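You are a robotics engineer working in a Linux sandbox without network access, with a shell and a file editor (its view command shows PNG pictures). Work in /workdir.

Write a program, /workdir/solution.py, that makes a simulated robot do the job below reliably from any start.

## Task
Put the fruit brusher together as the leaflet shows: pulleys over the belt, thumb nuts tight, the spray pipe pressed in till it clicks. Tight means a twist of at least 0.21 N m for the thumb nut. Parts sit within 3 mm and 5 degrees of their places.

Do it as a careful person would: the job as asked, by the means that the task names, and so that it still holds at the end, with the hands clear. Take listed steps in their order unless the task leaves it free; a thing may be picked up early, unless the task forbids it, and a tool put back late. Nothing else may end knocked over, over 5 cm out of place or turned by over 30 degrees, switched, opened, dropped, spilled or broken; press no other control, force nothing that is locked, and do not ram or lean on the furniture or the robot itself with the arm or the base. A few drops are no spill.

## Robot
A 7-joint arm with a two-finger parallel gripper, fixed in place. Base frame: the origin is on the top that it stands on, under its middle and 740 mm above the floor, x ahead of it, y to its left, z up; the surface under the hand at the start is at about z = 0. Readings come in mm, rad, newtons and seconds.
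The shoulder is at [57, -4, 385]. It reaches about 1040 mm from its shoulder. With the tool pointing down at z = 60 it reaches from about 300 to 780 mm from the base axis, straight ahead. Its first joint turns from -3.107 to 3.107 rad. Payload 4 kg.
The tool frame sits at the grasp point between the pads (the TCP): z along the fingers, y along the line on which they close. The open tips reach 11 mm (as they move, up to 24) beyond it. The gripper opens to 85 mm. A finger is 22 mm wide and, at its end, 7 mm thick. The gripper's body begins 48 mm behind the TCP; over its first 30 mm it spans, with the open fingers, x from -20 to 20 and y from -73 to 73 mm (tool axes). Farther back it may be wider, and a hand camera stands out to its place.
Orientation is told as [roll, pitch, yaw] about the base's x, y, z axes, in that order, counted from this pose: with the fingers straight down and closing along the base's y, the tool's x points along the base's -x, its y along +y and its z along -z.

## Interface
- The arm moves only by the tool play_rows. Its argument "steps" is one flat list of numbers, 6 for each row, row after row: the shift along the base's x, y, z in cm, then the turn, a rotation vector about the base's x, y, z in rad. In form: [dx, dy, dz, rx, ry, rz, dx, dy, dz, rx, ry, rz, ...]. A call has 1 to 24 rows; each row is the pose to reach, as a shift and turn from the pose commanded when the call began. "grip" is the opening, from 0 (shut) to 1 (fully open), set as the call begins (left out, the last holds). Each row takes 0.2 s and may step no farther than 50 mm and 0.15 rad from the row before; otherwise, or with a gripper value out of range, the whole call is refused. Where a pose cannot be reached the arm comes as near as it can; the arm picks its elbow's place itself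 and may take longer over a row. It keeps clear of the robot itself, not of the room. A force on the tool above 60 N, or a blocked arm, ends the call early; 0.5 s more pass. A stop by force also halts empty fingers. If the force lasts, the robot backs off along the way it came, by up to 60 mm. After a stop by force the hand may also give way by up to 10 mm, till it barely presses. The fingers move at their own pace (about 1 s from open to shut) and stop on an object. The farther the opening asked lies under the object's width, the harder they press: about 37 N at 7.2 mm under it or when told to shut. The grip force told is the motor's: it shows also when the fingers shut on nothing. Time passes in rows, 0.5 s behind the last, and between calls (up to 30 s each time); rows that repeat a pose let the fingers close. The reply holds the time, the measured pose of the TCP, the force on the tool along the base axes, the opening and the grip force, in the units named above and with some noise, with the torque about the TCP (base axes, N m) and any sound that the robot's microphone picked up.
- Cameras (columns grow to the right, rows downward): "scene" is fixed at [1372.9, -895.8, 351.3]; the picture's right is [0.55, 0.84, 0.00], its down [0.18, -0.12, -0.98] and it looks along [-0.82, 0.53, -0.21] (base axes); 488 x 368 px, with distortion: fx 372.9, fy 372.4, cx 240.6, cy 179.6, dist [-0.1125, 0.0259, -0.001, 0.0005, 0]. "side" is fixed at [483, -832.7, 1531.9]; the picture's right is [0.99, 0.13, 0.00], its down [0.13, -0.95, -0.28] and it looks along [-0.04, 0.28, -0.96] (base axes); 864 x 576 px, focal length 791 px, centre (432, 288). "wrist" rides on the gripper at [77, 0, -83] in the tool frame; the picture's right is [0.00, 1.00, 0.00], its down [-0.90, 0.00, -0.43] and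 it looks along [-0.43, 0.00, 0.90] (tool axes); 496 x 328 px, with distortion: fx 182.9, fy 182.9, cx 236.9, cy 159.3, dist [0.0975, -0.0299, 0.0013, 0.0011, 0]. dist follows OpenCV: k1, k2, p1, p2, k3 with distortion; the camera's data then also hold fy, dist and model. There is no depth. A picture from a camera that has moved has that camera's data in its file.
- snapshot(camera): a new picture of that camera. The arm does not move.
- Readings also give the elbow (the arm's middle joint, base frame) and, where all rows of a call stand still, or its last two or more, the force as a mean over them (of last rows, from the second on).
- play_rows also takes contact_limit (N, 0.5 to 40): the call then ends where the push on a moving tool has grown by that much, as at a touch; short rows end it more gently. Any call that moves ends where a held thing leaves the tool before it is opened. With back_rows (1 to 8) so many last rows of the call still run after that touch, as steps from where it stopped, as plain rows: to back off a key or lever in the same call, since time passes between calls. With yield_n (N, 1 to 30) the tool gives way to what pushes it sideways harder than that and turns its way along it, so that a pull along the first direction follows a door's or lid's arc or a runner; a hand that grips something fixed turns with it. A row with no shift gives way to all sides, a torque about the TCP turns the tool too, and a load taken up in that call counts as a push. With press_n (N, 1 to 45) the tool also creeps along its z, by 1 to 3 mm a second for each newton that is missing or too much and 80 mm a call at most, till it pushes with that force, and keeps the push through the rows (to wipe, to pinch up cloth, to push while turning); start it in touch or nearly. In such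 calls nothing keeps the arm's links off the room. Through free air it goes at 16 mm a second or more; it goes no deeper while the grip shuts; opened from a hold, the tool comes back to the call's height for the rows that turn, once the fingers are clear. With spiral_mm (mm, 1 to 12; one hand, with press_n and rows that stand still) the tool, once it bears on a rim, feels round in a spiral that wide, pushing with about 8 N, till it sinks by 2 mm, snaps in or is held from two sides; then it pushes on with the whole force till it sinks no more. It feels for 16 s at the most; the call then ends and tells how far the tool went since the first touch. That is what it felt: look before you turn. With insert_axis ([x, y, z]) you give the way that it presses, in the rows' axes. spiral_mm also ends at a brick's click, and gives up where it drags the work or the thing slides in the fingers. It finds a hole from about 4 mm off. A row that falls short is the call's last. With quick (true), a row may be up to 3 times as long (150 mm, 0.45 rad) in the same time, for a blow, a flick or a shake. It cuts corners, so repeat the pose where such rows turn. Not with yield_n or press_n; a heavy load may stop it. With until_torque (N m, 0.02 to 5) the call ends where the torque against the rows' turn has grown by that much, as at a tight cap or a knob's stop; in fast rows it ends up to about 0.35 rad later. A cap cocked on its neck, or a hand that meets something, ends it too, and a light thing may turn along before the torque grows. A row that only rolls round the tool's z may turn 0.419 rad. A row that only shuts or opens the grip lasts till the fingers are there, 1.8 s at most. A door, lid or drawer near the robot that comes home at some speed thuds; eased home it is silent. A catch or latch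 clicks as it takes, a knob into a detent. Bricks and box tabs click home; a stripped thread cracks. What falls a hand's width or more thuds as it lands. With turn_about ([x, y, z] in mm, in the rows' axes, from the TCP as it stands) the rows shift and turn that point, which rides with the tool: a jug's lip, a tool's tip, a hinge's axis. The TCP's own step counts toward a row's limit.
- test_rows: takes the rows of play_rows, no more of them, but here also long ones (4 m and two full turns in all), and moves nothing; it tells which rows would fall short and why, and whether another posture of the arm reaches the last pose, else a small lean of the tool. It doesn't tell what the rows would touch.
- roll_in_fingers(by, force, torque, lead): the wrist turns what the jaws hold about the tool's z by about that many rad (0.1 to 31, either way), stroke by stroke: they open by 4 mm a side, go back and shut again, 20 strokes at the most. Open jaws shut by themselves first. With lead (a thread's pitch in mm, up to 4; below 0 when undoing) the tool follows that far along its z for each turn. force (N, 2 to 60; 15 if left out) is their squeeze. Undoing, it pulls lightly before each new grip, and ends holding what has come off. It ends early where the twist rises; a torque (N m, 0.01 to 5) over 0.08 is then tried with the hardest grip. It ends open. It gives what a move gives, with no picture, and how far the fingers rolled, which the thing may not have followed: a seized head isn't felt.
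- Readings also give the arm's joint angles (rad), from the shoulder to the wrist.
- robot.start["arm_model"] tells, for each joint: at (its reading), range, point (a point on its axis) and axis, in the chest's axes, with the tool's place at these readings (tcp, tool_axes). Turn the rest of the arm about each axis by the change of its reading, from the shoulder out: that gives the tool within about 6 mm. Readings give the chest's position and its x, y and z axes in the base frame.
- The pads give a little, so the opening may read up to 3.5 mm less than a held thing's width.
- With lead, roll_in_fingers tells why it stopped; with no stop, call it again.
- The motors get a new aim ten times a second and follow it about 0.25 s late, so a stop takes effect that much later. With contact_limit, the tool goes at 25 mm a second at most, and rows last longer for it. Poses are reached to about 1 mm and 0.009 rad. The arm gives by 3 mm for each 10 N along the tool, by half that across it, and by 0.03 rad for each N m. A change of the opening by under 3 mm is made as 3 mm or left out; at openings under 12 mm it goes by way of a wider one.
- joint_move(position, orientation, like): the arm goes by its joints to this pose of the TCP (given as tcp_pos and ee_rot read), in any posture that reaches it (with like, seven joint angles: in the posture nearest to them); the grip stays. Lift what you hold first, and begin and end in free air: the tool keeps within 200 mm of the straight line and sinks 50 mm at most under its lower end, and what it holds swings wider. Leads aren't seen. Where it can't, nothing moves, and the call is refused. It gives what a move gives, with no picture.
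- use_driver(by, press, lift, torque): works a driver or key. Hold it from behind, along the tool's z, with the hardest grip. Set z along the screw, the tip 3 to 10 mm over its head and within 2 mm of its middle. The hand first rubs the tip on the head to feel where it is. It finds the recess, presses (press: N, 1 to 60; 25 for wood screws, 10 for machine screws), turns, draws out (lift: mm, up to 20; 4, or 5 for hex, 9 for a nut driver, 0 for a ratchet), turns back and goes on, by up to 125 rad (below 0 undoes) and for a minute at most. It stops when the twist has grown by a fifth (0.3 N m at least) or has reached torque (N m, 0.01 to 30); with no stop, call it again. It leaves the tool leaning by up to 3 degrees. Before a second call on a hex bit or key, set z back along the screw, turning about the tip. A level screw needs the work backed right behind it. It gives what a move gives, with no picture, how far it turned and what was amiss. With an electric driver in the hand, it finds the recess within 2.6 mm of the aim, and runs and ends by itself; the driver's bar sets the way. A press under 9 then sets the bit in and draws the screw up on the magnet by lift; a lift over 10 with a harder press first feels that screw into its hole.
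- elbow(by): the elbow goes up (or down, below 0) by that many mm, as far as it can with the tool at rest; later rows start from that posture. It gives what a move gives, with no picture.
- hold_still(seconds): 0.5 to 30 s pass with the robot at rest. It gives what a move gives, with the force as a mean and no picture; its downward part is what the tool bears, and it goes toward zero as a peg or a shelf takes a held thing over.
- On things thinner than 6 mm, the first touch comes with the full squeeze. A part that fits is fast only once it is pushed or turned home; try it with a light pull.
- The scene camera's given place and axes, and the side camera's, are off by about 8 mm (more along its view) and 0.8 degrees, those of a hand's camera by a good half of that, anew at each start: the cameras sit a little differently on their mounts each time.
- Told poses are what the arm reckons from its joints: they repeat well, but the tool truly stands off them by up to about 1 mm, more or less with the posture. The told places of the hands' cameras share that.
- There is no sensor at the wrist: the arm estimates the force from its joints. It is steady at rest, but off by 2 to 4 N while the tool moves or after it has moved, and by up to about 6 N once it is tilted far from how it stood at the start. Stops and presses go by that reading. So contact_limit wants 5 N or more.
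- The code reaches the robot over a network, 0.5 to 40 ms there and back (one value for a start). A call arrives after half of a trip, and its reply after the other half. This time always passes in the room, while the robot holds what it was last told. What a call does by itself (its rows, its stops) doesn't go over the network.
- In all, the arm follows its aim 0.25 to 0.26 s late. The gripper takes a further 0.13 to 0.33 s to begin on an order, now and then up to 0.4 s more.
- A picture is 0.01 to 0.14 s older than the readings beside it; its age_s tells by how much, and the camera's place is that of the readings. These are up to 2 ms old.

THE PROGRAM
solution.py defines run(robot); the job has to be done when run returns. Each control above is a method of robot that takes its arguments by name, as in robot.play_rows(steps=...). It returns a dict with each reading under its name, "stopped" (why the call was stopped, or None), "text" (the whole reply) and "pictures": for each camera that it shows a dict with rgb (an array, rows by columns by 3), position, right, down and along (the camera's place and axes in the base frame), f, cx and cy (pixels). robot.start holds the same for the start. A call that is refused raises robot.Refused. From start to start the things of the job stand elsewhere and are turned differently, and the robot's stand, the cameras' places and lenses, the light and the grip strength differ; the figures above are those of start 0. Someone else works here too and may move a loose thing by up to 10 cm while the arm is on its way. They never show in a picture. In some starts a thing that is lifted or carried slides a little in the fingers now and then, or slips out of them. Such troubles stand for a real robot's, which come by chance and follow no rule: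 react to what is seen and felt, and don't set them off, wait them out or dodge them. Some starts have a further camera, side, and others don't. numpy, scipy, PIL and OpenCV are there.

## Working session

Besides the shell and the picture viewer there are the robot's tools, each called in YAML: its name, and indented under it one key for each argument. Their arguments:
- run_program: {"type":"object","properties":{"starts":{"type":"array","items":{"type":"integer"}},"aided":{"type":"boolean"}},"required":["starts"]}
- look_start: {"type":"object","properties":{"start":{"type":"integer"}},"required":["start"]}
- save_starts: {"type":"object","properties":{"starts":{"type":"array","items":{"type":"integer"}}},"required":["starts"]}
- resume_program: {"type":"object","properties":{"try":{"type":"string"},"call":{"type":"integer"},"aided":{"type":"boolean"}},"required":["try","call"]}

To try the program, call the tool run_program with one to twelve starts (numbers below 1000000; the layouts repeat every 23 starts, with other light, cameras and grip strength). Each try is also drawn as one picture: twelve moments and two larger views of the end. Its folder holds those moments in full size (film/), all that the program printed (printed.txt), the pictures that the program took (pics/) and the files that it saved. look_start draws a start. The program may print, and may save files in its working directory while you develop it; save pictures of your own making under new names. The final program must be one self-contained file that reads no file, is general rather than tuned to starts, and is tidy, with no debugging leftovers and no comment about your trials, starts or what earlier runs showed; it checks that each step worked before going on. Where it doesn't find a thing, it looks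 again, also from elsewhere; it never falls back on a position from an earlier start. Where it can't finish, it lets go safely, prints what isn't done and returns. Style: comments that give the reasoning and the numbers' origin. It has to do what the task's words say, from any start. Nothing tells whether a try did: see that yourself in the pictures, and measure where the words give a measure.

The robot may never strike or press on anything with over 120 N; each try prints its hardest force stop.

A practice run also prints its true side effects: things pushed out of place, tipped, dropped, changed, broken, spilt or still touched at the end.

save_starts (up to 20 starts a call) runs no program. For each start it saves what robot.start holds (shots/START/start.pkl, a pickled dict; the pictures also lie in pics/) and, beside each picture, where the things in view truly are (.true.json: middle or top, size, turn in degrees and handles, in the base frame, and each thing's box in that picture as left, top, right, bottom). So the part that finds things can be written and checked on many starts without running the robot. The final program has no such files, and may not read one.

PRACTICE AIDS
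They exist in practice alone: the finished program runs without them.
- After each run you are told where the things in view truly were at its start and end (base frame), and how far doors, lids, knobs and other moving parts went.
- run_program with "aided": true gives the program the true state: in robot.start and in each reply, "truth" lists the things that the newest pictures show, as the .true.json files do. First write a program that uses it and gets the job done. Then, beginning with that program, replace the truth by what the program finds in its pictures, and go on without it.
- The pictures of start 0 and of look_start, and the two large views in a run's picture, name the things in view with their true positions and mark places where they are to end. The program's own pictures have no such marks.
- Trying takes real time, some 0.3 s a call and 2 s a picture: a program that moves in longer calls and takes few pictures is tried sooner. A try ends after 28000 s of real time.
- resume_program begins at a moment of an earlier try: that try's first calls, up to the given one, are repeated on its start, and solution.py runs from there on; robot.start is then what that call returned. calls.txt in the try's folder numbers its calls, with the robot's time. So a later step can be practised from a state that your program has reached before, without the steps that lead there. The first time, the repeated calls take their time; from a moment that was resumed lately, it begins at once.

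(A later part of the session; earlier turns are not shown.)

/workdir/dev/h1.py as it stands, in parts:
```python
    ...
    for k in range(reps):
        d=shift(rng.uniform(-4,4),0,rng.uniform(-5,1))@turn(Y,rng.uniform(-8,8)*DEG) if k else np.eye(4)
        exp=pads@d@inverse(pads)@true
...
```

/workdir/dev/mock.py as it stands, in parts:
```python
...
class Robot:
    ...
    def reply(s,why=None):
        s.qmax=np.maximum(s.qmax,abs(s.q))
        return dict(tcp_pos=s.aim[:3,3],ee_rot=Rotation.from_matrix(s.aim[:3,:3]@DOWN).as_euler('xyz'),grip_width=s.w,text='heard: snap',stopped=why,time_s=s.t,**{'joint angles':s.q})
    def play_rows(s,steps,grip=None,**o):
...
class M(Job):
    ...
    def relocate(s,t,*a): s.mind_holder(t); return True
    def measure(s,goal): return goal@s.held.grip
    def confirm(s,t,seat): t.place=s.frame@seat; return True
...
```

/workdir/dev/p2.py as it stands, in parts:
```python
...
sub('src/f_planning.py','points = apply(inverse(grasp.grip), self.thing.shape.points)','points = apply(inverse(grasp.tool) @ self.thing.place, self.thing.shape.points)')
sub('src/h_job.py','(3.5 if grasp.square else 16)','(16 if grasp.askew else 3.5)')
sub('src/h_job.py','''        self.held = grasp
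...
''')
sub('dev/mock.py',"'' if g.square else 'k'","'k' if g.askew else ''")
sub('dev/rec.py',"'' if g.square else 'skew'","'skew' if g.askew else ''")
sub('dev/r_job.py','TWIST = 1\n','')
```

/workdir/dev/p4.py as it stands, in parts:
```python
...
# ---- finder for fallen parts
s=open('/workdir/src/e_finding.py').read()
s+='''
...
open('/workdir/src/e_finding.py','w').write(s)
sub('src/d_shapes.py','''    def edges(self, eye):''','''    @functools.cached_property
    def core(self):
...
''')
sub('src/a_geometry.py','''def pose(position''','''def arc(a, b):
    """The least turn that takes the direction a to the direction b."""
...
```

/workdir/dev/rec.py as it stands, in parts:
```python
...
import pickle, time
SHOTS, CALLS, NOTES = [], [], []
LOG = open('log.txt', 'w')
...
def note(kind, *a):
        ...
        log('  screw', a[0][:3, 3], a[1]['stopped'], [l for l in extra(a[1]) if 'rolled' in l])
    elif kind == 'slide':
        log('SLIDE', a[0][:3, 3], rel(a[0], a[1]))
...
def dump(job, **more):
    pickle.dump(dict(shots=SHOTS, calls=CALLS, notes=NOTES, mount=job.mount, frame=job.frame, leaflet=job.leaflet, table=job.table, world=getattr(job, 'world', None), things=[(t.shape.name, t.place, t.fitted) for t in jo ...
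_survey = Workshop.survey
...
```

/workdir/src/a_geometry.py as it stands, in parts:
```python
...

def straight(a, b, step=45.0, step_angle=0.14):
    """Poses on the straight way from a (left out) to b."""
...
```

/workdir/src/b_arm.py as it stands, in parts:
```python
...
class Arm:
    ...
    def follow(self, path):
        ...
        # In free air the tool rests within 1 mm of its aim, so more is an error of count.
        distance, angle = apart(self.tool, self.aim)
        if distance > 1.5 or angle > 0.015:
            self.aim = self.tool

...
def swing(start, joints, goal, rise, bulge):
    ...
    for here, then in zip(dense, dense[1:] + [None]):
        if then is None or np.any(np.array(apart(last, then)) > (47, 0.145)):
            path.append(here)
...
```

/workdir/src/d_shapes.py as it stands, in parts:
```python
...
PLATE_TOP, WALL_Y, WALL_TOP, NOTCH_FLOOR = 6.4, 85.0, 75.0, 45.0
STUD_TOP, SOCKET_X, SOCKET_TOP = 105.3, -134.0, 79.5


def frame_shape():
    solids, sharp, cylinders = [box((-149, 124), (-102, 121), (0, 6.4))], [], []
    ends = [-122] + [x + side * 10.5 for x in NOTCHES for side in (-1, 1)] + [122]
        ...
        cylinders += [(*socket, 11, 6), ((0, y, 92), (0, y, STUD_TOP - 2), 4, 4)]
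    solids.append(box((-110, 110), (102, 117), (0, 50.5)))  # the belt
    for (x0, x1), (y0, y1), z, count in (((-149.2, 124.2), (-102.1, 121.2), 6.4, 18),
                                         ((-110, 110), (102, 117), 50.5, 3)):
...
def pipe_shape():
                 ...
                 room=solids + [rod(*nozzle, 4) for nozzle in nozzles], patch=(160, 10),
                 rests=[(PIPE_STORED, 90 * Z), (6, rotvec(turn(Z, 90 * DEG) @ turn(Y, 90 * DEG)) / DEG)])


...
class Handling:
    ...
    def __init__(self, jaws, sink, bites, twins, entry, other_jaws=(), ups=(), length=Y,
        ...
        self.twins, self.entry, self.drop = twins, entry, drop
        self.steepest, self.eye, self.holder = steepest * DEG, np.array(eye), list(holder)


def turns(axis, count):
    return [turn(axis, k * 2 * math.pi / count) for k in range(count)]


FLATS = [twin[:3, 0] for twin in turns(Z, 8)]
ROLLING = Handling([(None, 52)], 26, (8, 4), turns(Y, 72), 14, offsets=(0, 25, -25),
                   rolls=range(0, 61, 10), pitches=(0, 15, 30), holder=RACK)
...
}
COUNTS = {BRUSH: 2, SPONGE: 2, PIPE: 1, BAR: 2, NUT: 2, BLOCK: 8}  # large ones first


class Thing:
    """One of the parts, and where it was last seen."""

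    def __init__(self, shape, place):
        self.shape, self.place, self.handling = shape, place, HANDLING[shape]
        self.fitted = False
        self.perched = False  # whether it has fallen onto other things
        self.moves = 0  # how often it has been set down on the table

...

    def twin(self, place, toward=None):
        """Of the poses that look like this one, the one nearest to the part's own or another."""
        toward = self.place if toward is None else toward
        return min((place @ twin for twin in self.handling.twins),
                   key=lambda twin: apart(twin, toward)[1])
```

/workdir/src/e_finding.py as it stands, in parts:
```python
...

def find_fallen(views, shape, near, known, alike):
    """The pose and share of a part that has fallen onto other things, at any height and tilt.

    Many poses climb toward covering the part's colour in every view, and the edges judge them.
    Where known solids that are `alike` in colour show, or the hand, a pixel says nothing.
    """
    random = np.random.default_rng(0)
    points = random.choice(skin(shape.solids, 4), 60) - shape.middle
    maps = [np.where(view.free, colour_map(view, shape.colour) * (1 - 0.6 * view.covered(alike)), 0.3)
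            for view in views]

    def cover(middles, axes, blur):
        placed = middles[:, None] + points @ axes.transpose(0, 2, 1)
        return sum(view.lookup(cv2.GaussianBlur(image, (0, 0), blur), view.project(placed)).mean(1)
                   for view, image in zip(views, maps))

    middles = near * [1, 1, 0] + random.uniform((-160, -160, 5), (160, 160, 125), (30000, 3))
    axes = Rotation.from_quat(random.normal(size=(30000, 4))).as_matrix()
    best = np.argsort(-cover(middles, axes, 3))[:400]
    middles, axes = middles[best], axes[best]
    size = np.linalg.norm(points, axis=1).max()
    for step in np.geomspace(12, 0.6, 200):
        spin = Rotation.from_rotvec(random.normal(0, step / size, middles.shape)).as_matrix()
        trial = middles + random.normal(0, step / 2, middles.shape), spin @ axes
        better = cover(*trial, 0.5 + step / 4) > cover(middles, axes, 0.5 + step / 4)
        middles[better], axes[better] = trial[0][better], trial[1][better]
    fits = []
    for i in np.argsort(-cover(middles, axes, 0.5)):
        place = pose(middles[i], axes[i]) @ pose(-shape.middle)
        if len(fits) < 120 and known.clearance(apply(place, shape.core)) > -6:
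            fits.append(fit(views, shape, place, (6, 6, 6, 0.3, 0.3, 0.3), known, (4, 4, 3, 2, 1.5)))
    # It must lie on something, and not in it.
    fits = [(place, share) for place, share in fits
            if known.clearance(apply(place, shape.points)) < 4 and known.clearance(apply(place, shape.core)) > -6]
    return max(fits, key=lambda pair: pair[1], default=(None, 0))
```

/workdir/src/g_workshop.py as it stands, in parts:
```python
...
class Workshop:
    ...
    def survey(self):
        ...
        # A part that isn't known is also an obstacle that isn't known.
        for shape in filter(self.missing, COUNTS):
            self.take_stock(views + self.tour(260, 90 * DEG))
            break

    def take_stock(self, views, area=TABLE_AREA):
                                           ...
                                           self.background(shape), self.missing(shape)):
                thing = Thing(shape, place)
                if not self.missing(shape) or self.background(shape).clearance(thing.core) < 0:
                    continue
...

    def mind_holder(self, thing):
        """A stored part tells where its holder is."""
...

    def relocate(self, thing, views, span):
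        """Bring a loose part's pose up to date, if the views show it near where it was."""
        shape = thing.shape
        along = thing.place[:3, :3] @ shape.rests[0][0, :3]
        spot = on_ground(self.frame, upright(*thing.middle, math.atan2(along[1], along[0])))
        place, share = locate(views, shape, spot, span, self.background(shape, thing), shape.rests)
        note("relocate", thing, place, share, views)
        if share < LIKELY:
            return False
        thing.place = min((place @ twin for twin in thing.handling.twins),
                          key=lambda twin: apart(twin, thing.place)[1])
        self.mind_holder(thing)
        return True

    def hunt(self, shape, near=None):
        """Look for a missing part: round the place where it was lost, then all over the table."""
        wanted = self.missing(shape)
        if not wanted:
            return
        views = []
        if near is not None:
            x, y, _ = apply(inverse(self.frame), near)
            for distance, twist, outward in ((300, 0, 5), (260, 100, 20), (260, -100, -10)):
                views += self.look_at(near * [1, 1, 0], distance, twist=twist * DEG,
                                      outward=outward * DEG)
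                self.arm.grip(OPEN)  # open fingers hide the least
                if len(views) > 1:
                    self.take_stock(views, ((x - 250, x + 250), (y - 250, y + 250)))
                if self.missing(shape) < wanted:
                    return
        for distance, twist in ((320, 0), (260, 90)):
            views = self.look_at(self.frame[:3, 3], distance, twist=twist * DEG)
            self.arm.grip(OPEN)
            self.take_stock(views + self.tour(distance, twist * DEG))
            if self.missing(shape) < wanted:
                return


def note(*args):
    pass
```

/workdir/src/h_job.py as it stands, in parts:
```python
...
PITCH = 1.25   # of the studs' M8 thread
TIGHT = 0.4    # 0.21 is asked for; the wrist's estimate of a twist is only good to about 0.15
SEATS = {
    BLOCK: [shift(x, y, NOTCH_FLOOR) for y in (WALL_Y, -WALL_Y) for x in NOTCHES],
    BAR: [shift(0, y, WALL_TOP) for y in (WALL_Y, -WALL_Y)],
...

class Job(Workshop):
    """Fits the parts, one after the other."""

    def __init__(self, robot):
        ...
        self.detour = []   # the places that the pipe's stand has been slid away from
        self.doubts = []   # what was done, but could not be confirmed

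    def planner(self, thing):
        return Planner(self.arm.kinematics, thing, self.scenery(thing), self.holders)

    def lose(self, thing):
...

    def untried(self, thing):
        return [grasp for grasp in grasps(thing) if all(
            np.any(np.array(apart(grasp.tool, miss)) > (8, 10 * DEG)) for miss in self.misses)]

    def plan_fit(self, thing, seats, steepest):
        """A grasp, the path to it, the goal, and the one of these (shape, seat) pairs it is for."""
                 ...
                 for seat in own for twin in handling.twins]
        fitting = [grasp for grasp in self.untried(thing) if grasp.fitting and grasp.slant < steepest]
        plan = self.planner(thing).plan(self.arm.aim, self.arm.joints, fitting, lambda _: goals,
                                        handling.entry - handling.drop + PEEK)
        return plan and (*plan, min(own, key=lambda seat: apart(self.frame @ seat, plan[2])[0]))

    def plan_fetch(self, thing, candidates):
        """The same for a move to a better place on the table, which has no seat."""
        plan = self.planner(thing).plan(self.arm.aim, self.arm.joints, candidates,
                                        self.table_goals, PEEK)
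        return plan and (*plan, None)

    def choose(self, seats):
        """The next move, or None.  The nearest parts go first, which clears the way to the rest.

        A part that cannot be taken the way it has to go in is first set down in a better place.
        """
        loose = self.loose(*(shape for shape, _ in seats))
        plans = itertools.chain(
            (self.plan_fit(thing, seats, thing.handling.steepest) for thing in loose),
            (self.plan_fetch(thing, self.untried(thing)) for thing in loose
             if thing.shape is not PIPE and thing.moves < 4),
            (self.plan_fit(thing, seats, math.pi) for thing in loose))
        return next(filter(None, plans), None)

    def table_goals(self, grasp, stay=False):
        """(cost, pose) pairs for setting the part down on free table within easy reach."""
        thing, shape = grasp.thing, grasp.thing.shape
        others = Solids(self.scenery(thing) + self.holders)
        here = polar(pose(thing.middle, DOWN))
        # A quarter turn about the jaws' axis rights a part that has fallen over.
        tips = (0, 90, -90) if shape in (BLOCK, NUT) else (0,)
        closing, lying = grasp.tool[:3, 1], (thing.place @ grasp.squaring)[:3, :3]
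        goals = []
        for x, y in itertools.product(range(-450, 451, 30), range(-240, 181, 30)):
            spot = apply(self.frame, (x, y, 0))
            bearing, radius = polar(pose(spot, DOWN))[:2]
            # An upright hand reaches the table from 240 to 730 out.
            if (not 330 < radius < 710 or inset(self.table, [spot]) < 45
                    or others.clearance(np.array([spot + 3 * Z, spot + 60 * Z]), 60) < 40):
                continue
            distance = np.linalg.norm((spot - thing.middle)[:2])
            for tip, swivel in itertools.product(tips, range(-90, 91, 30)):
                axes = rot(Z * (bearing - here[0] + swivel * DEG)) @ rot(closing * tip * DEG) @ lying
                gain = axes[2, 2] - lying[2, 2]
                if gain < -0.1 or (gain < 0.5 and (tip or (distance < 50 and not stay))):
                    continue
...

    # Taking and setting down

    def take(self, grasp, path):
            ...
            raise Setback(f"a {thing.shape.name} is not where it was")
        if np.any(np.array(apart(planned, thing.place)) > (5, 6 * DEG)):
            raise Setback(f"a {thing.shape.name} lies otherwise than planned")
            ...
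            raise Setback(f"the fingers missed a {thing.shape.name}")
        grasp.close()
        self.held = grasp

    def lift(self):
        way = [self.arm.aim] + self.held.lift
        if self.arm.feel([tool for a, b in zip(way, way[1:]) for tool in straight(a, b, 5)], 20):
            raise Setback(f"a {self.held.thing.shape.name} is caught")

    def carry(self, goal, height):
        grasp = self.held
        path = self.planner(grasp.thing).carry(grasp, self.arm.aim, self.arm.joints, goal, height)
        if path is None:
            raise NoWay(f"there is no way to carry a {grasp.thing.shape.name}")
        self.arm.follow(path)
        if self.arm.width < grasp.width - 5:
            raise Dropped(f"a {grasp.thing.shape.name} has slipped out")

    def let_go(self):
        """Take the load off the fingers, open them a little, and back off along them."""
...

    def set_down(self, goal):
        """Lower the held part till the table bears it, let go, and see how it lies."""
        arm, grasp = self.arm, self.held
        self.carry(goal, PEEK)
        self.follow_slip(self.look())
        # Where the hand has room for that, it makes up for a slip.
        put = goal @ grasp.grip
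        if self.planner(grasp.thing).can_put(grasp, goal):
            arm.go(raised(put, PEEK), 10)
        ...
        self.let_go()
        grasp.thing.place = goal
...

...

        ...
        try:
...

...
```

```bash
cd /workdir/dev; grep -n "apart\|Q\b" h5.py h6.py | head; cat > p5.py <<'EOF'
from ed import *
# ---- shapes: seats move up, so that the search can use them
sub('src/d_shapes.py', '''                 rests=[(PIPE_STORED, 90 * Z), (6, rotvec(turn(Z, 90 * DEG) @ turn(Y, 90 * DEG)) / DEG)])
''', '''                 rests=[(PIPE_STORED, 90 * Z), (6, 120 * unit([-1, 1, 1]))])  # stored; lying flat
''')
sub('src/d_shapes.py', '''COUNTS = {BRUSH: 2, SPONGE: 2, PIPE: 1, BAR: 2, NUT: 2, BLOCK: 8}  # large ones first
''', '''COUNTS = {BRUSH: 2, SPONGE: 2, PIPE: 1, BAR: 2, NUT: 2, BLOCK: 8}  # large ones first
AXLES = [shift(x, 0, NOTCH_FLOOR + 20) for x in NOTCHES]  # with the pulleys over the belt
SEATS = {
    BLOCK: [shift(x, y, NOTCH_FLOOR) for y in (WALL_Y, -WALL_Y) for x in NOTCHES],
    BRUSH: AXLES,
    SPONGE: AXLES,
    BAR: [shift(0, y, WALL_TOP) for y in (WALL_Y, -WALL_Y)],
    NUT: [shift(0, y, WALL_TOP + 16) for y in (WALL_Y, -WALL_Y)],
    PIPE: [shift(SOCKET_X, 0, SOCKET_TOP + 74)],
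}
''')
sub('src/d_shapes.py', '''                   key=lambda twin: apart(twin, toward)[1])
''', '''                   key=lambda twin: apart(twin, toward)[1])

    def is_at(self, place, distance=3.0, angle=5 * DEG):
        """Whether the part is this near to a pose; left out, the task's own limits hold."""
        return within(self.twin(place), self.place, distance, angle)
''')
sub('src/a_geometry.py', '''def straight(a, b''', '''def within(a, b, distance, angle):
    return all(np.less(apart(a, b), (distance, angle)))


def straight(a, b''')
sub('src/b_arm.py', '''        distance, angle = apart(self.tool, self.aim)
        if distance > 1.5 or angle > 0.015:
''', '''        if not within(self.tool, self.aim, 1.5, 0.015):
''')
sub('src/b_arm.py', '''np.any(np.array(apart(last, then)) > (47, 0.145))''', '''not within(last, then, 47, 0.145)''')
between('src/h_job.py', 'SEATS = {', '\n\nclass Job', '')

# ---- finding
between('src/e_finding.py', 'def find_fallen', None, '''def find_fallen(views, shape, near, known, alike):
    """The pose and share of a part that has fallen onto other things, at any height and tilt.

    Many poses climb toward covering the part's colour in every view, and the edges judge them.
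    Where known solids that are `alike` in colour show, or the hand, a pixel says little.
    """
    random = np.random.default_rng(0)
    points = random.choice(skin(shape.solids, 4), 60) - shape.middle
    maps = [np.where(view.free, colour_map(view, shape.colour) * (1 - 0.6 * view.covered(alike)),
                     0.3) for view in views]

    def cover(middles, axes, blur):
        placed = middles[:, None] + points @ axes.transpose(0, 2, 1)
        return sum(view.lookup(cv2.GaussianBlur(image, (0, 0), blur), view.project(placed)).mean(1)
                   for view, image in zip(views, maps))

    def has_room(place):
        return known.clearance(apply(place, np.r_[shape.points, [shape.middle]])) > -6

    middles = near * [1, 1, 0] + random.uniform((-160, -160, 5), (160, 160, 125), (30000, 3))
    axes = Rotation.from_quat(random.normal(size=(30000, 4))).as_matrix()
    best = np.argsort(-cover(middles, axes, 3))[:400]
    middles, axes = middles[best], axes[best]
    size = np.linalg.norm(points, axis=1).max()
    for step in np.geomspace(12, 0.6, 200):
        spin = Rotation.from_rotvec(random.normal(0, step / size, middles.shape)).as_matrix()
        trial = middles + random.normal(0, step / 2, middles.shape), spin @ axes
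        better = cover(*trial, 0.5 + step / 4) > cover(middles, axes, 0.5 + step / 4)
        middles[better], axes[better] = trial[0][better], trial[1][better]
    places = (pose(middles[i], axes[i]) @ pose(-shape.middle)
              for i in np.argsort(-cover(middles, axes, 0.5)))
    fits = [fit(views, shape, place, (6, 6, 6, 0.3, 0.3, 0.3), known, (4, 4, 3, 2, 1.5))
            for place in itertools.islice(filter(has_room, places), 120)]
    # It must lie on something, and not in it.
    return [(place, share) for place, share in fits
            if has_room(place) and known.clearance(apply(place, shape.points)) < 4]


def find_seated(views, shape, seats, known):
    """Poses and shares for a part that has fallen into one of these seats, or nearly."""
    places = [seat @ upright(0, 0, height, angle * DEG) for seat in seats for height in (0, 7)
              for angle in ((-15, 0, 15) if shape is NUT else (0,))]
    return [fit(views, shape, place, (1, 1, 4, 0.05, 0.05, 0.1), known) for place in places]
''')
sub('src/e_finding.py', '"""The pose and share of a part that has fallen onto other things, at any height and tilt.', '"""Poses and shares for a part that has fallen onto other things, at any height and tilt.')

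# ---- workshop
sub('src/g_workshop.py', '''        for shape in filter(self.missing, COUNTS):
            self.take_stock(views + self.tour(260, 90 * DEG))
            break
''', '''        if any(map(self.missing, COUNTS)):
            self.take_stock(views + self.tour(260, 90 * DEG))
''')
between('src/g_workshop.py', '''                thing = Thing(shape, place)
                if not self.missing''', '''    def mind_holder''', '''                room = self.background(shape).clearance(apply(place, shape.core))
                if not self.missing(shape) or room < 0:
                    continue
                thing = Thing(shape, place)
                self.things.append(thing)
                sure = share > SURE and place[2, 2] > 0.9
                closer = [] if sure else self.look_at(thing.middle, 240)
                if not closer:
                    self.mind_holder(thing)
                elif not self.relocate(thing, closer + best_views(views, thing.middle, 1), 20):
                    self.things.remove(thing)

''')
between('src/g_workshop.py', '''    def relocate''', '''

def note''', '''    def relocate(self, thing, views, span):
        """Bring a loose part's pose up to date, if the views show it near where it was."""
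        shape, others = thing.shape, self.background(thing.shape, thing)
        if thing.perched:
            place = search(views, shape, [thing.place], span, others)
            place, share = fit(views, shape, place, (2, 2, 2, 0.05, 0.05, 0.05), others)
        else:
            along = thing.place[:3, :3] @ shape.rests[0][0, :3]
            spot = on_ground(self.frame, upright(*thing.middle, math.atan2(along[1], along[0])))
            place, share = locate(views, shape, spot, span, others, shape.rests)
        note("relocate", thing, place, share, views)
        if share < LIKELY:
            return False
        thing.place = thing.twin(place)
        self.mind_holder(thing)
        return True

    def add_perched(self, shape, near, views):
        """Add a missing part that these views show on or in other things near this place."""
        known = Solids(self.scenery() + self.holders + TABLE)
        alike = self.parts(*(thing for thing in self.things if thing.shape.colour != shape.colour))
        alike += STAND + moved(self.leaflet, LEAFLET.solids) + moved(self.frame, [BELT])
        vacant = [self.frame @ seat for seat in SEATS[shape] if all(
            apart(self.frame @ seat, thing.place)[0] > 12 for thing in self.things)]
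        fits = (find_seated(views, shape, vacant, known)
                + find_fallen(views, shape, near, known, alike))
        place, share = max(fits, key=lambda pair: pair[1], default=(None, 0))
        note("perched", shape, place, share, views, near, self)
        if share > LIKELY + 0.1:
            self.things.append(Thing(shape, place, perched=True))

    def hunt(self, shape, near=None):
        """Look for a missing part: round the place where it was lost, then all over the table."""
        wanted = self.missing(shape)
        if not wanted:
            return
        if near is not None:
            x, y, _ = apply(inverse(self.frame), near)
            views = []
            for distance, twist, outward in ((300, 0, 5), (260, 100, 20), (260, -100, -10)):
                views += self.look_at(near * [1, 1, 0], distance, twist=twist * DEG,
                                      outward=outward * DEG)
                self.arm.grip(OPEN)  # open fingers hide the least
                if len(views) > 1:
                    self.take_stock(views, ((x - 250, x + 250), (y - 250, y + 250)))
                if self.missing(shape) < wanted:
                    return
            if len(views) > 1:
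                self.add_perched(shape, near, views)
        for distance, twist in ((320, 0), (260, 90)):
            if self.missing(shape) == wanted:
                views = self.look_at(self.frame[:3, 3], distance, twist=twist * DEG)
                self.arm.grip(OPEN)
                self.take_stock(views + self.tour(distance, twist * DEG))
''')
sub('src/d_shapes.py', '''    def __init__(self, shape, place):
        self.shape, self.place, self.handling = shape, place, HANDLING[shape]
        self.fitted = False
        self.perched = False  # whether it has fallen onto other things
''', '''    def __init__(self, shape, place, perched=False):
        self.shape, self.place, self.handling = shape, place, HANDLING[shape]
        self.fitted = False
        self.perched = perched  # whether it has fallen onto other things
''')
sub('src/d_shapes.py', '''    solids.append(box((-110, 110), (102, 117), (0, 50.5)))  # the belt
''', '')
sub('src/d_shapes.py', '''    solids, sharp, cylinders = [box((-149, 124), (-102, 121), (0, 6.4))], [], []''', '''    solids, sharp, cylinders = [box((-149, 124), (-102, 121), (0, 6.4)), BELT], [], []''')
sub('src/d_shapes.py', '''STUD_TOP, SOCKET_X, SOCKET_TOP = 105.3, -134.0, 79.5
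''', '''STUD_TOP, SOCKET_X, SOCKET_TOP = 105.3, -134.0, 79.5
BELT = box((-110, 110), (102, 117), (0, 50.5))
''')
EOF
python p5.py; python - <<'EOF'
import numpy as np, cv2
from scipy.spatial.transform import Rotation as R
print(np.degrees((R.from_euler('z',90,degrees=True)*R.from_euler('y',90,degrees=True)).as_rotvec()), 120*np.array([-1,1,1])/3**.5)
EOF
```

```text
h5.py:20:        out.append([(k,)+err(sh,h,true)+q(v,sh,h)+(apart(inverse(pads)@h@inverse(e)@pads,np.eye(4))) for h in H])
h6.py:10:    Q=A[...,5]/np.maximum(A[...,4],A[:,:1,4]).clip(25)
h6.py:13:        Qp=Q-pen*((A[...,6]/12)**2+(A[...,7]/.35)**2); b=1+Qp[:,1:].argmax(1)
h6.py:14:        rep(f'q {pen} {m}',np.where(Qp[r,b]>Q[:,0]+m,b,0))
[-69.2820323  69.2820323  69.2820323] [-69.2820323  69.2820323  69.2820323]
```

```bash
cd /workdir/dev; cat > p6.py <<'EOF'
from ed import *
H='src/h_job.py'
sub('src/d_shapes.py', '''        self.steepest, self.eye, self.holder = steepest * DEG, np.array(eye), list(holder)
''', '''        self.steepest, self.eye, self.holder = steepest * DEG, np.array(eye), list(holder)

    def levelled(self, axes):
        """The nearest way for a part with these axes to lie on the table."""
        if not self.ups:
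            length = axes @ self.length
            return arc(length, unit(length * [1, 1, 0])) @ axes
        return arc(axes @ max(self.ups, key=lambda up: (axes @ up)[2]), Z) @ axes
''')
sub('src/d_shapes.py', '''    def twin(self, place, toward=None):
        """Of the poses that look like this one, the one nearest to the part's own or another."""
        toward = self.place if toward is None else toward
        return min((place @ twin for twin in self.handling.twins),
                   key=lambda twin: apart(twin, toward)[1])

    def is_at(self, place, distance=3.0, angle=5 * DEG):
        """Whether the part is this near to a pose; left out, the task's own limits hold."""
        return within(self.twin(place), self.place, distance, angle)
''', '''    def twin(self, place):
        """Of the poses that look like this one, the one nearest to the part's own."""
        return min((place @ twin for twin in self.handling.twins),
                   key=lambda twin: apart(twin, self.place)[1])

    def is_at(self, place, distance, angle):
        return within(self.twin(place), self.place, distance, angle)
''')
sub('src/g_workshop.py', '''        fits = (find_seated(views, shape, vacant, known)
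                + find_fallen(views, shape, near, known, alike))
''', '''        fits = [pair for pair in find_seated(views, shape, vacant, known) if pair[1] > SURE]
        fits = fits or find_fallen(views, shape, near, known, alike)
''')
sub(H, '''        self.doubts = []   # what was done, but could not be confirmed
''', '''        self.doubts = []   # what was done, but could not be confirmed
        self.fast = False  # whether the last part taken was then screwed tight or clicked in
''')
between(H, '    def untried', '    def plan_fit', '''    def untried(self, thing):
        return [grasp for grasp in grasps(thing)
                if not any(within(grasp.tool, miss, 8, 10 * DEG) for miss in self.misses)]

''')
sub(H, '''        fitting = [grasp for grasp in self.untried(thing) if grasp.fitting and grasp.slant < steepest]
''', '''        fitting = [grasp for grasp in self.untried(thing)
                   if grasp.fitting and grasp.slant < steepest]
''')
between(H, '    def plan_fetch', '    # Taking and setting down', '''    def plan_fetch(self, thing, candidates):
        """The same for a move to a better place to take it from, which has no seat."""
        plan = self.planner(thing).plan(self.arm.aim, self.arm.joints, candidates,
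                                        self.resting_goals, PEEK)
        return plan and (*plan, None)

    def choose(self, seats):
        """The next move, or None.  The nearest parts go first, which clears the way to the rest.

        A part that cannot be taken the way it has to go in is first set down in a better place;
        so is one that has fallen onto other things, as it is hard to tell there which way is up.
        """
        loose = self.loose(*(shape for shape, _ in seats))
        plans = itertools.chain(
            (self.plan_fit(thing, seats, thing.handling.steepest) for thing in loose
             if not thing.perched),
            (self.plan_fetch(thing, self.untried(thing)) for thing in loose
             if thing.moves < 4 and not (thing.shape is PIPE and thing.stored)),
            (self.plan_fit(thing, seats, math.pi) for thing in loose))
        return next(filter(None, plans), None)

    def choose_neighbour(self, shapes):
        """A move that takes a loose part of another shape away from one of these, or None."""
        plans = (self.plan_fetch(other, self.untried(other))
                 for thing in self.loose(*shapes) for other in self.loose(*COUNTS)
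                 if other.shape not in shapes and other.shape is not PIPE and other.moves < 2
                 and np.linalg.norm(other.middle - thing.middle) < 130)
        return next(filter(None, plans), None)

    def resting_goals(self, grasp, stay=False):
        """(cost, pose) pairs for setting the part down on free table within easy reach.

        Unless it may `stay` about where it is, the part has to gain by the move.
        """
        thing, shape, handling = grasp.thing, grasp.thing.shape, grasp.thing.handling
        others = Solids(self.scenery(thing) + self.holders)
        here = polar(pose(thing.middle, DOWN))[0]
        # A quarter turn about the jaws' axis rights a part that has fallen over.
        lying = (thing.place @ grasp.squaring)[:3, :3]
        rests = [handling.levelled(rot(grasp.tool[:3, 1] * tip * DEG) @ lying)
                 for tip in ((0, 90, -90) if shape in (BLOCK, NUT) else (0,))]
        rests = [(axes, axes[2, 2] - rests[0][2, 2]) for axes in rests]
        rests = rests[:1] + [(axes, gain) for axes, gain in rests if gain > 0.5]
        goals = []
        if shape is PIPE and self.stand is not None:
            goals += [(-5, self.stand @ twin) for twin in handling.twins]
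        for x, y in itertools.product(range(-450, 451, 30), range(-240, 181, 30)):
            spot = apply(self.frame, (x, y, 0))
            bearing, radius = polar(pose(spot, DOWN))[:2]
            # An upright hand reaches the table from 240 to 730 out.
            if (not 330 < radius < 710 or inset(self.table, [spot]) < 45
                    or others.clearance(np.array([spot + 3 * Z, spot + 60 * Z]), 60) < 40):
                continue
            distance = np.linalg.norm((spot - thing.middle)[:2])
            for (axes, gain), swivel in itertools.product(rests, range(-90, 91, 30)):
                if not (gain or stay or distance > 50):
                    continue
                goal = pose(spot, rot(Z * (bearing - here + swivel * DEG)) @ axes)
                goal = goal @ pose(-shape.middle)
                goal = raised(goal, -apply(goal, shape.points)[:, 2].min())
                room = others.clearance(apply(goal, shape.points[::3]), 45)
                if room > 22 and inset(self.table, apply(goal, shape.points[[0, -1]])) > 15:
                    cost = distance / 400 + (45 - room) / 12 + max(0, radius - 660) / 40 - 6 * gain
                    goals.append((cost, goal))
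        return goals

''')
sub(H, '''        if np.any(np.array(apart(planned, thing.place)) > (5, 6 * DEG)):''', '''        if not within(planned, thing.place, 5, 6 * DEG):''')
sub(H, '''        grasp.close()
        self.held = grasp
''', '''        grasp.close()
        self.held, self.fast = grasp, False
''')
between(H, '    def lift(self)', '    def carry', '''    def lift(self):
        """Lift the held part.  If it is caught, it goes back the way it came and is let go."""
        arm, thing = self.arm, self.held.thing
        corners = [arm.aim] + self.held.lift
        way = corners[:1] + [tool for a, b in zip(corners, corners[1:])
                             for tool in straight(a, b, 5)]
        if arm.feel(way[1:], 20):
            reached = np.argmin([apart(tool, arm.tool)[0] for tool in way])
            arm.feel(way[reached::-1], 20)
            self.misses.append(way[0])
            self.let_go()
            self.lose(thing)
            raise Setback(f"a {thing.shape.name} is caught")

''')
between(H, '    def set_down', '    # Making room', '''    def set_down(self, goal):
        """Lower the held part till the table or its stand bears it, let go, and see how it lies."""
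        arm, grasp = self.arm, self.held
        if grasp.thing.shape is PIPE and goal[2, 2] > 0.9:
            self.insert(goal)
        else:
            self.carry(goal, PEEK)
            self.follow_slip(self.look())
            # Where the hand has room for that, it makes up for a slip.
            if self.planner(grasp.thing).can_put(grasp, goal):
                arm.go(raised(goal @ grasp.grip, PEEK), 10)
            arm.feel(straight(arm.aim, raised(arm.aim, -PEEK - 1.5), 2.5), 7)
        self.let_go()
        grasp.thing.place = goal
        if not self.relocate(grasp.thing, [self.look()], 14):
            self.lose(grasp.thing)

''')
sub(H, '''            unhindered = Planner(self.arm.kinematics, thing, self.scenery(thing, pipe), self.holders)
''', '''            unhindered = self.planner(thing, pipe)
''')
sub(H, '''    def planner(self, thing):
        return Planner(self.arm.kinematics, thing, self.scenery(thing), self.holders)
''', '''    def planner(self, thing, *without):
        return Planner(self.arm.kinematics, thing, self.scenery(thing, *without), self.holders)
''')
sub(H, '''        goal = min((goal @ twin for twin in pipe.handling.twins),
                   key=lambda twin: apart(twin, pipe.place)[1])
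        try:
            self.arm.feel([raised(place @ grasp.grip, 1)
                           for place in straight(pipe.place, goal, 5, 0.04)], 10)
''', '''        try:
            self.arm.feel([raised(place @ grasp.grip, 1)
                           for place in straight(pipe.place, pipe.twin(goal), 5, 0.04)], 10)
''')
sub(H, '''            goal = min((self.detour[-1] @ twin for twin in pipe.handling.twins),
                       key=lambda twin: apart(twin, pipe.place)[1])
            if np.all(np.array(apart(pipe.place, goal)) < (8, 5 * DEG)):
''', '''            goal = pipe.twin(self.detour[-1])
            if pipe.is_at(goal, 8, 5 * DEG):
''')
between(H, '    def follow_slip', '    def frame_in', '''    def follow_slip(self, view, suspect=False):
        """The held part's pose in this view.  If it has slid in the fingers, the grasp follows."""
        grasp = self.held
        shape, expected = grasp.thing.shape, view.tool @ inverse(grasp.grip)
        pads = view.tool @ shift(0, 0, finger_tip(grasp.width) - 8)
        # Flat pads fix a part but for a slide along them and a turn about the jaws' axis.
        # The pipe can also swivel about its crossbar.
        roll, swivels = 0.003, [0]
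        if shape is PIPE:
            roll, swivels = 0.02, np.arange(-9, 10, 1.5)
            pads[:3, 0], pads[:3, 2] = expected[:3, 1], np.cross(expected[:3, 1], pads[:3, 1])
            pads[:3, :3] = orthonormal(pads[:3, :3])
        count = max(len(view.edges(shape, expected)[0]), 25)

        def merit(place):
            """How well the edges bear a pose out, less a price for the slip that it needs.

            A pose that hides most of the part behind the fingers must not win by its few edges.
            """
            match = Match(view, shape, place, None, 1.5)
            distance, angle = apart(place @ inverse(expected) @ pads, pads)
            price = 0.1 * ((distance / 12) ** 2 + (angle / (20 * DEG)) ** 2)
            return match.merit / max(match.count, count) - price

        def slid_by(middle, span):
            turned = [pads @ turn(Y, (middle + angle) * DEG) @ turn(X, swivel * DEG) @ inverse(pads)
                      @ expected for angle in range(-8, 9, 2) for swivel in swivels]
            start = search([view], shape, turned, span, plane=(pads[:3, 0], pads[:3, 2]))
            return fit([view], shape, start, (3, 0.8, 3, 2 * roll, 0.05, 0.004), about=pads)[0]

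        seen, _ = fit([view], shape, expected, (0.8, 0.8, 0.6, roll, 0.01, 0.004), about=pads)
        slid = max(itertools.starmap(slid_by, ((0, 4), (0, 9), (-16, 9), (16, 9))), key=merit)
        # A brush's rings can pass for its end, so the case for a slip has to be a clearer one.
        margin = 0.02 if suspect else 0.15 if shape is BRUSH else 0.07
        note("held", grasp, expected, seen, merit(seen), slid, merit(slid), view, merit(slid) > merit(seen) + margin)
        if merit(slid) < merit(seen) + margin:
            return seen
        grasp.grip = inverse(slid) @ view.tool
        return slid

''')
sub(H, '''    def measure(self, goal):''', '''    def measure(self, goal, suspect):''')
sub(H, '''        seen = self.follow_slip(view)
''', '''        seen = self.follow_slip(view, suspect)
''')
between(H, '    def insert', '    def sits', '''    def insert(self, goal):
        """Lower the held part to its goal; where it catches, feel round, then measure anew."""
        arm, thing = self.arm, self.held.thing
        entry = thing.handling.entry - thing.handling.drop
        self.carry(goal, entry + PEEK)
        for attempt in range(3):
            put = self.measure(goal, attempt > 0)
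            if not within(raised(put, entry + PEEK), arm.aim, 4, 3 * DEG):
                # After a slip the hand needs another pose, and another look from there.
                if not self.planner(thing).can_put(self.held, goal):
                    raise Setback(f"a {thing.shape.name} has slid too far in the fingers")
                arm.go(raised(put, entry + PEEK), 10)
                put = self.measure(goal, attempt > 0)
            arm.go(raised(put, entry + 5), 10)
            # Short rows where it may catch; the last 1.5 mm make sure that it is down.
            heights = [*np.arange(entry + 3, entry - 4, -2), *np.arange(entry - 7, 2, -4), 1, -1.5]
            arm.feel([raised(put, height) for height in heights], 12)
            note("insert", thing, attempt, arm.tool[:3, 3] - put[:3, 3], arm.reply)
            # The pipe's catches hold it up by a few mm till it is pressed.
            highest = put[2, 3] + (7 if thing.shape is PIPE else 3)
            if arm.tool[2, 3] > highest:
                arm.press(12, spiral_mm=3.5)
                note("spiral", thing, attempt, arm.tool[:3, 3] - put[:3, 3], arm.reply)
            # Legs that are in the sockets meet a stop there; beside them they would go on down.
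            if thing.shape is PIPE and arm.tool[2, 3] < highest:
                arm.press(15)
                note("press", 15, arm.tool[:3, 3] - put[:3, 3], arm.reply["wrist_force"])
            if put[2, 3] - 9 < arm.tool[2, 3] < highest:
                return put
            arm.go(raised(arm.aim, put[2, 3] + entry + PEEK - arm.aim[2, 3]), 10)
        raise Setback(f"a {thing.shape.name} does not go in")

''')
sub(H, '''np.all(np.array(apart(place, seat)) < (3, 5 * DEG))''', '''within(place, seat, 3, 5 * DEG)''')
sub(H, '''        thing.place = self.frame @ seat
        views = itertools.chain''', '''        views = itertools.chain''')
sub(H, '''        if np.any(np.array(apart(upright_hand, put)) > (1.5, 1.5 * DEG)):''', '''        if not within(upright_hand, put, 1.5, 1.5 * DEG):''')
between(H, '    def click', '    # Going on after', '''    def click(self):
        """Press the held pipe in, harder and harder.  True if it clicked in and stayed in."""
        arm = self.arm
        # At about 30 N the pipe begins to slide in the fingers.
        for force in (21, 27, 33):
            if "snap" not in arm.heard:
                arm.press(force)
                note("press", force, arm.tool[:3, 3], arm.reply["wrist_force"])
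        self.let_go()
        return arm.heard.rfind("snap") > arm.heard.rfind("pop")

    def put_in(self, goal, seat):
        """Put the held part into its seat, make it fast if it needs that, and check it."""
        thing, shape = self.held.thing, self.held.thing.shape
        self.arm.heard = ""
        put = self.insert(goal)
        if shape in FASTENED:
            self.fast = self.screw(put) if shape is NUT else self.click()
        else:
            self.let_go()
        thing.place = self.frame @ seat
        slack = shape in FASTENED and not self.fast
        if slack or not self.confirm(thing, seat):
            # If it turns up it is fitted anew; if it doesn't, it can only be in the seat.
            self.things.remove(thing)
            self.hunt(shape, thing.middle)
            if not self.missing(shape):
                raise Setback(f"a {shape.name} does not sit right")
            self.things.append(thing)
            self.doubts.append(f"a {shape.name} was not {'made fast' if slack else 'seen to sit'}")
        thing.fitted = True

    def fit_one(self, seats):
        """Make one move toward filling one of these (shape, seat) pairs.  Gives it once filled."""
        shapes = {shape for shape, _ in seats}
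        # A part that was lost may have turned up in its seat.  There a nut has any turn.
        for shape, seat in seats:
            for thing in self.loose(shape) if self.fast or shape not in FASTENED else []:
                if thing.is_at(self.frame @ seat, 3, 25 * DEG):
                    thing.fitted = True
                    return [seat]
        plan = self.choose(seats)
        if plan is None:
            self.rest()
            plan = self.choose(seats)
        if plan is None and self.make_room(shapes):
            return None
        plan = plan or self.choose_neighbour(shapes)
        if plan is None:
            self.misses = []
            self.things = [thing for thing in self.things if thing not in self.loose(*shapes)]
            self.lost += [(shape, None) for shape in shapes]
            raise NoWay(f"no {seats[0][0].name} can be found and reached")
        grasp, path, goal, seat = plan
        note("plan", grasp, goal, seat, self.arm)
        self.take(grasp, path)
        self.lift()
        if seat is None:
            grasp.thing.moves += 1
            self.set_down(goal)
            return None
        self.put_in(goal, seat)
        return [seat]

''')
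sub(H, '''TIGHT = 0.4    # 0.21 is asked for; the wrist's estimate of a twist is only good to about 0.15
''', '''TIGHT = 0.4    # 0.21 is asked for; the wrist's estimate of a twist is only good to about 0.15
FASTENED = (NUT, PIPE)
''')
between(H, '    def recover', '    def fit_all', '''    def recover(self, setback):
        """Count a fallen part as lost, or put a held one down, the pipe back into its stand."""
        arm, grasp = self.arm, self.held
        if grasp is None:
            return
        thing, goals = grasp.thing, None
        while self.held is not None:
            thing.place = arm.tool @ inverse(grasp.grip)
            if isinstance(setback, Dropped) or arm.width < grasp.width - 5:
                self.lose(thing)
                return
            if goals is None:
                goals = self.planner(thing).best_goals(grasp, self.resting_goals(grasp, True), 10)
            if not goals:
                raise GiveUp(f"a {thing.shape.name} could not be put down")
            try:
                self.set_down(goals.pop(0)[1])
            except Setback as again:
                setback = again

    # The leaflet's steps

''')
sub(H, '''            done = self.fill([(shape, seat) for seat in seats])
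''', '''            done, = self.persist(lambda: self.fit_one([(shape, seat) for seat in seats]))
''')
between(H, '    def next_axle', '    def assemble', '''    def axle_options(self, filled):
        """For each seat that a roller may go to next, the cost of the handiest order from there.

        The fingers need one side of a roller free, so the row grows outward from its first.
        In the rack, too, a neighbour can be in the way, so each order is planned through.
        """
        options = {}
        for k in {min(filled) - 1, max(filled) + 1} & {0, 1, 2, 3} if filled else range(4):
            plans = (self.plan_fit(thing, [(thing.shape, AXLES[k])], math.pi)
                     for thing in self.loose(self.order[k]))
            plan = next(filter(None, plans), None)
            options[k] = NO_PLAN * (4 - len(filled))
            if plan is not None:
                grasp, _, goal, _ = plan
                thing, home = grasp.thing, grasp.thing.place
                thing.place, thing.fitted = goal, True
                rest = min(self.axle_options(filled + [k]).values(), default=0)
                thing.place, thing.fitted = home, False
                options[k] = grasp.cost + strain(goal @ grasp.grip) + rest
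        return options

    def next_axles(self, filled):
        """The best (shape, seat) pair; all that are next, if no roller can go in directly."""
        options = self.axle_options(filled)
        return [(self.order[k], AXLES[k]) for k in options if options[k] == min(options.values())]

    def fit_rollers(self):
        filled = []
        while len(filled) < 4:
            done, = self.persist(lambda: self.fit_one(self.next_axles(filled)))
            filled += [k for k, seat in enumerate(AXLES) if seat is done]
        self.persist(self.slide_back)

''')
sub(H, '''FASTENED = (NUT, PIPE)
''', '''FASTENED = (NUT, PIPE)
NO_PLAN = 100  # the cost of a part that has to be fetched first: more than that of any grasp
''')
sub('dev/rec.py', '''    elif kind == 'slide':''', '''    elif kind == 'perched':
        sh, place, share, views, near, job = a
        log('  perched', sh.name, round(share, 2), None if place is None else rel(job.frame, place)); NOTES.append((kind, views[0].index, sh.name, place, share))
        PERCH.append(dict(name=sh.name, views=[v.index for v in views], near=near, things=[(t.shape.name, t.place, t.fitted) for t in job.things], racked=job.racked, stand=job.stand))
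    elif kind == 'slide':''')
sub('dev/rec.py', 'SHOTS, CALLS, NOTES = [], [], []', 'SHOTS, CALLS, NOTES, PERCH = [], [], [], []')
sub('dev/rec.py', 'dict(shots=SHOTS,', 'dict(perch=PERCH, shots=SHOTS,')
sub('dev/mock.py', 'def measure(s,goal):', 'def measure(s,goal,suspect):')
EOF
python p6.py && python build.py && python - <<'EOF'
import pickle
W=pickle.load(open('worlds.pkl','rb'))
for p in ['/workdir/runs/018_start252','/workdir/runs/018_start239']:
    r=pickle.load(open(p+'/rec.pkl','rb')); W[p]=(r['frame'],r['leaflet'],r['world'],r['start'])
pickle.dump(W,open('worlds.pkl','wb')); print(len(W))
EOF
(timeout 500 python mock.py 23 24 &  timeout 500 python mock.py 22 23; wait)
```

```text
24
L 9: be223/13>13 L 22: be313/0>0 be328/0>0 be399/0>0 be450/0>0 be335/0>0 be504/0>0 be339/0>0 be533/0>0 be375/0>0 be590/0>0 be599/0>0 be623/13>13 be446/0>0 be562/13>13 BE261/13>13 be337/0>0 sp622/0>0 br291/0>0 br697/10>35 sp232/20>35 sp771/20>30 br845/30>30 cl505/0>0 cl679/0>0 th381/0>0 th695/0>0 sp421/25>25 br232/15>33 sp250/10>35 cl502/0>0 CL823/26>26k cl643/0>0 th460/0>0 th582/0>0 sp690/25>25 Traceback (most recent call last):
  File "/workdir/dev/mock.py", line 53, in <module>
    try: j.assemble()
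         ~~~~~~~~~~^^
  File "/workdir/dev/S.py", line 2296, in assemble
    self.fit_all(shape)
    ~~~~~~~~~~~~^^^^^^^
  File "/workdir/dev/S.py", line 2254, in fit_all
    done, = self.persist(lambda: self.fit_one([(shape, seat) for seat in seats]))
            ~~~~~~~~~~~~^^^^^^^^^^^^^^^^^^^^^^^^^^^^^^^^^^^^^^^^^^^^^^^^^^^^^^^^^
  File "/workdir/dev/S.py", line 2214, in persist
    result = step()
  File "/workdir/dev/S.py", line 2254, in <lambda>
    done, = self.persist(lambda: self.fit_one([(shape, seat) for seat in seats]))
                                 ~~~~~~~~~~~~^^^^^^^^^^^^^^^^^^^^^^^^^^^^^^^^^^^
  File "/workdir/dev/S.py", line 2199, in fit_one
    self.put_in(goal, seat)
    ~~~~~~~~~~~^^^^^^^^^^^^
  File "/workdir/dev/S.py", line 2153, in put_in
    put = self.insert(goal)
  File "/workdir/dev/S.py", line 2094, in insert
    note("press", 15, arm.tool[:3, 3] - put[:3, 3], arm.reply["wrist_force"])
                                                    ~~~~~~~~~^^^^^^^^^^^^^^^
KeyError: 'wrist_force'
Traceback (most recent call last):
  File "/workdir/dev/mock.py", line 53, in <module>
    try: j.assemble()
         ~~~~~~~~~~^^
  File "/workdir/dev/S.py", line 2296, in assemble
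    self.fit_all(shape)
    ~~~~~~~~~~~~^^^^^^^
  File "/workdir/dev/S.py", line 2254, in fit_all
    done, = self.persist(lambda: self.fit_one([(shape, seat) for seat in seats]))
            ~~~~~~~~~~~~^^^^^^^^^^^^^^^^^^^^^^^^^^^^^^^^^^^^^^^^^^^^^^^^^^^^^^^^^
  File "/workdir/dev/S.py", line 2214, in persist
    result = step()
  File "/workdir/dev/S.py", line 2254, in <lambda>
    done, = self.persist(lambda: self.fit_one([(shape, seat) for seat in seats]))
                                 ~~~~~~~~~~~~^^^^^^^^^^^^^^^^^^^^^^^^^^^^^^^^^^^
  File "/workdir/dev/S.py", line 2199, in fit_one
    self.put_in(goal, seat)
    ~~~~~~~~~~~^^^^^^^^^^^^
  File "/workdir/dev/S.py", line 2153, in put_in
    put = self.insert(goal)
  File "/workdir/dev/S.py", line 2094, in insert
    note("press", 15, arm.tool[:3, 3] - put[:3, 3], arm.reply["wrist_force"])
                                                    ~~~~~~~~~^^^^^^^^^^^^^^^
KeyError: 'wrist_force'
```

```bash
cd /workdir/dev; sed -i 's/d=shift(rng.uniform(-4,4),0,rng.uniform(-5,1))@turn(Y,rng.uniform(-8,8)\*DEG) if k else np.eye(4)/d=shift(rng.uniform(-4,4),0,rng.uniform(-5,1))@turn(Y,rng.uniform(-8,8)*DEG) if k else np.eye(4)/' h1.py; (for n in bear brush sponge; do timeout 250 python h1.py $n 30 4; done & for n in clamp thumb spray; do timeout 250 python h1.py $n 30 4; done; wait)
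```

```text
clamp 28 no slide: xy>1 0 | slide: xy>1.5 0.00 xy>3 0.00 z>3 0.00 0.1s
bear 30 no slide: xy>1 0 | slide: xy>1.5 0.04 xy>3 0.03 z>3 0.03 0.0s
thumb 30 no slide: xy>1 1 | slide: xy>1.5 0.04 xy>3 0.00 z>3 0.00 0.0s
brush 30 no slide: xy>1 0 | slide: xy>1.5 0.64 xy>3 0.39 z>3 0.62 0.1s
sponge 30 no slide: xy>1 1 | slide: xy>1.5 0.10 xy>3 0.04 z>3 0.10 0.1s
spray 16 no slide: xy>1 13 | slide: xy>1.5 0.60 xy>3 0.48 z>3 0.40 0.8s
```

```bash
cd /workdir/dev; sed -i "s/text='heard: snap',/text='heard: snap',wrist_force=0,/" mock.py; cat h0.py; python h1.py spray 30 3 v; python h7.py | head -7
```

```text
# collect held views whose insertion went straight in
from D import *
out=[]
for p in sorted(glob.glob('/workdir/runs/01[789]_*')+glob.glob('/workdir/runs/02*')):
    r=load(p); L=open(p+'/log.txt').read().splitlines(); held=[(k,l) for k,l in enumerate(L) if '  held' in l]
    H=[n for n in r['notes'] if n[0]=='held']; Sl=[n for n in r['notes'] if n[0]=='slid']
    for (k,l),h,s in zip(held,H,Sl):
        if 'SLID' in l or h[4]<0.5 or len(L)<k+3 or 'insert 0' not in L[k+2]: continue
        z=float(L[k+2].split('[')[1].split(']')[0].split()[2])
        if z>4.1: continue
        pic,tool,op,_=r['shots'][h[1]]
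        out.append((p[-12:],h[1],h[2],h[3],pic,tool,op,r['mount']))
pickle.dump(out,open('held.pkl','wb')); import collections; print(collections.Counter(o[2] for o in out))
/017_start10 72 [ 0.43 -0.5  -0.75] [-7. 31. 12.] [1.3 1.4 1.5] [0.6 0.8 2.6]
/017_start11 73 [-0.5  -0.   -0.87] [  8. -23.  15.] [0.1 0.1 5.2] [0.1 0.3 2.1]
/017_start17 84 [-0.35 -0.   -0.94] [  6. -23.  15.] [1.3 4.4 4.5] [1.1 5.1 5.5]
s/017_start3 69 [-0.35 -0.   -0.94] [  5. -23.  16.] [1.4 5.1 2.8] [0.5 5.1 2.6]
s/017_start7 80 [-0.48  0.26 -0.84] [  8. -27.  14.] [1.2 1.3 1.4] [0.5 0.8 1.1]
s/017_start8 68 [-0.33 -0.01 -0.94] [ 6. 23. 16.] [1.  5.5 6.1] [0.4 5.6 2.7]
018_start230 82 [-0.33 -0.   -0.94] [  6. -24.  16.] [0.9 8.1 8.1] [0.8 6.4 7.2]
018_start231 74 [-0.48  0.26 -0.84] [  8. -27.  14.] [0.7 0.7 0.8] [0.4 2.  0.6]
018_start232 85 [-0.33 -0.   -0.94] [  5. -23.  16.] [1.3 6.3 1.5] [0.5 3.5 1.7]
018_start235 75 [-0.18  0.   -0.98] [ 3. 23. 17.] [2.5 6.2 3.8] [0.9 3.7 0.4]
018_start236 72 [-0.17  0.   -0.98] [  3. -23.  17.] [1.1 4.  1.7] [0.7 1.5 0.8]
018_start244 90 [-0.33  0.25 -0.91] [  5. -28.  15.] [1.2 1.3 1.4] [0.7 0.7 0.8]
018_start245 82 [-0.48  0.26 -0.84] [  8. -28.  14.] [1.5 1.4 1.5] [1.  1.3 1.5]
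018_start246 68 [-0.16 -0.   -0.99] [  3. -23.  17.] [2.8 6.5 4.6] [0.6 4.7 3.6]
018_start249 74 [-0.34 -0.01 -0.94] [ 5. 23. 16.] [2.1 2.4 1. ] [0.2 1.1 2.6]
018_start251 85 [-0.35 -0.   -0.94] [ 6. 23. 16.] [1.7 3.1 1.8] [0.6 6.  0.8]
spray 16 no slide: xy>1 13 | slide: xy>1.5 0.62 xy>3 0.47 z>3 0.34 0.7s
bear noslide gain top [0.02 0.02 0.02 0.02 0.04] slide(>2mm) gain pct [0.12 0.17 0.26] Q [0.74 0.86]
brush noslide gain top [0.11 0.11 0.12 0.13 0.14] slide(>2mm) gain pct [0.02 0.13 0.21] Q [0.47 0.55]
sponge noslide gain top [0.01 0.01 0.01 0.03 0.08] slide(>2mm) gain pct [0.14 0.23 0.3 ] Q [0.56 0.72]
clamp noslide gain top [0.01 0.01 0.01 0.01 0.01] slide(>2mm) gain pct [0.24 0.28 0.34] Q [0.84 0.89]
thumb noslide gain top [0.03 0.03 0.04 0.06 0.08] slide(>2mm) gain pct [0.2  0.26 0.37] Q [0.64 0.84]
spray noslide gain top [0.01 0.02 0.02 0.02 0.03] slide(>2mm) gain pct [0.05 0.1  0.19] Q [0.7  0.82]
/017_start10 [ 0.43 -0.5  -0.75] [0.1 0.1 0.1 0.1] [0.7 0.7 0.5 0.5] [0.02 0.43 0.04 0.11] [0.  0.1 0.1 0.1]
```

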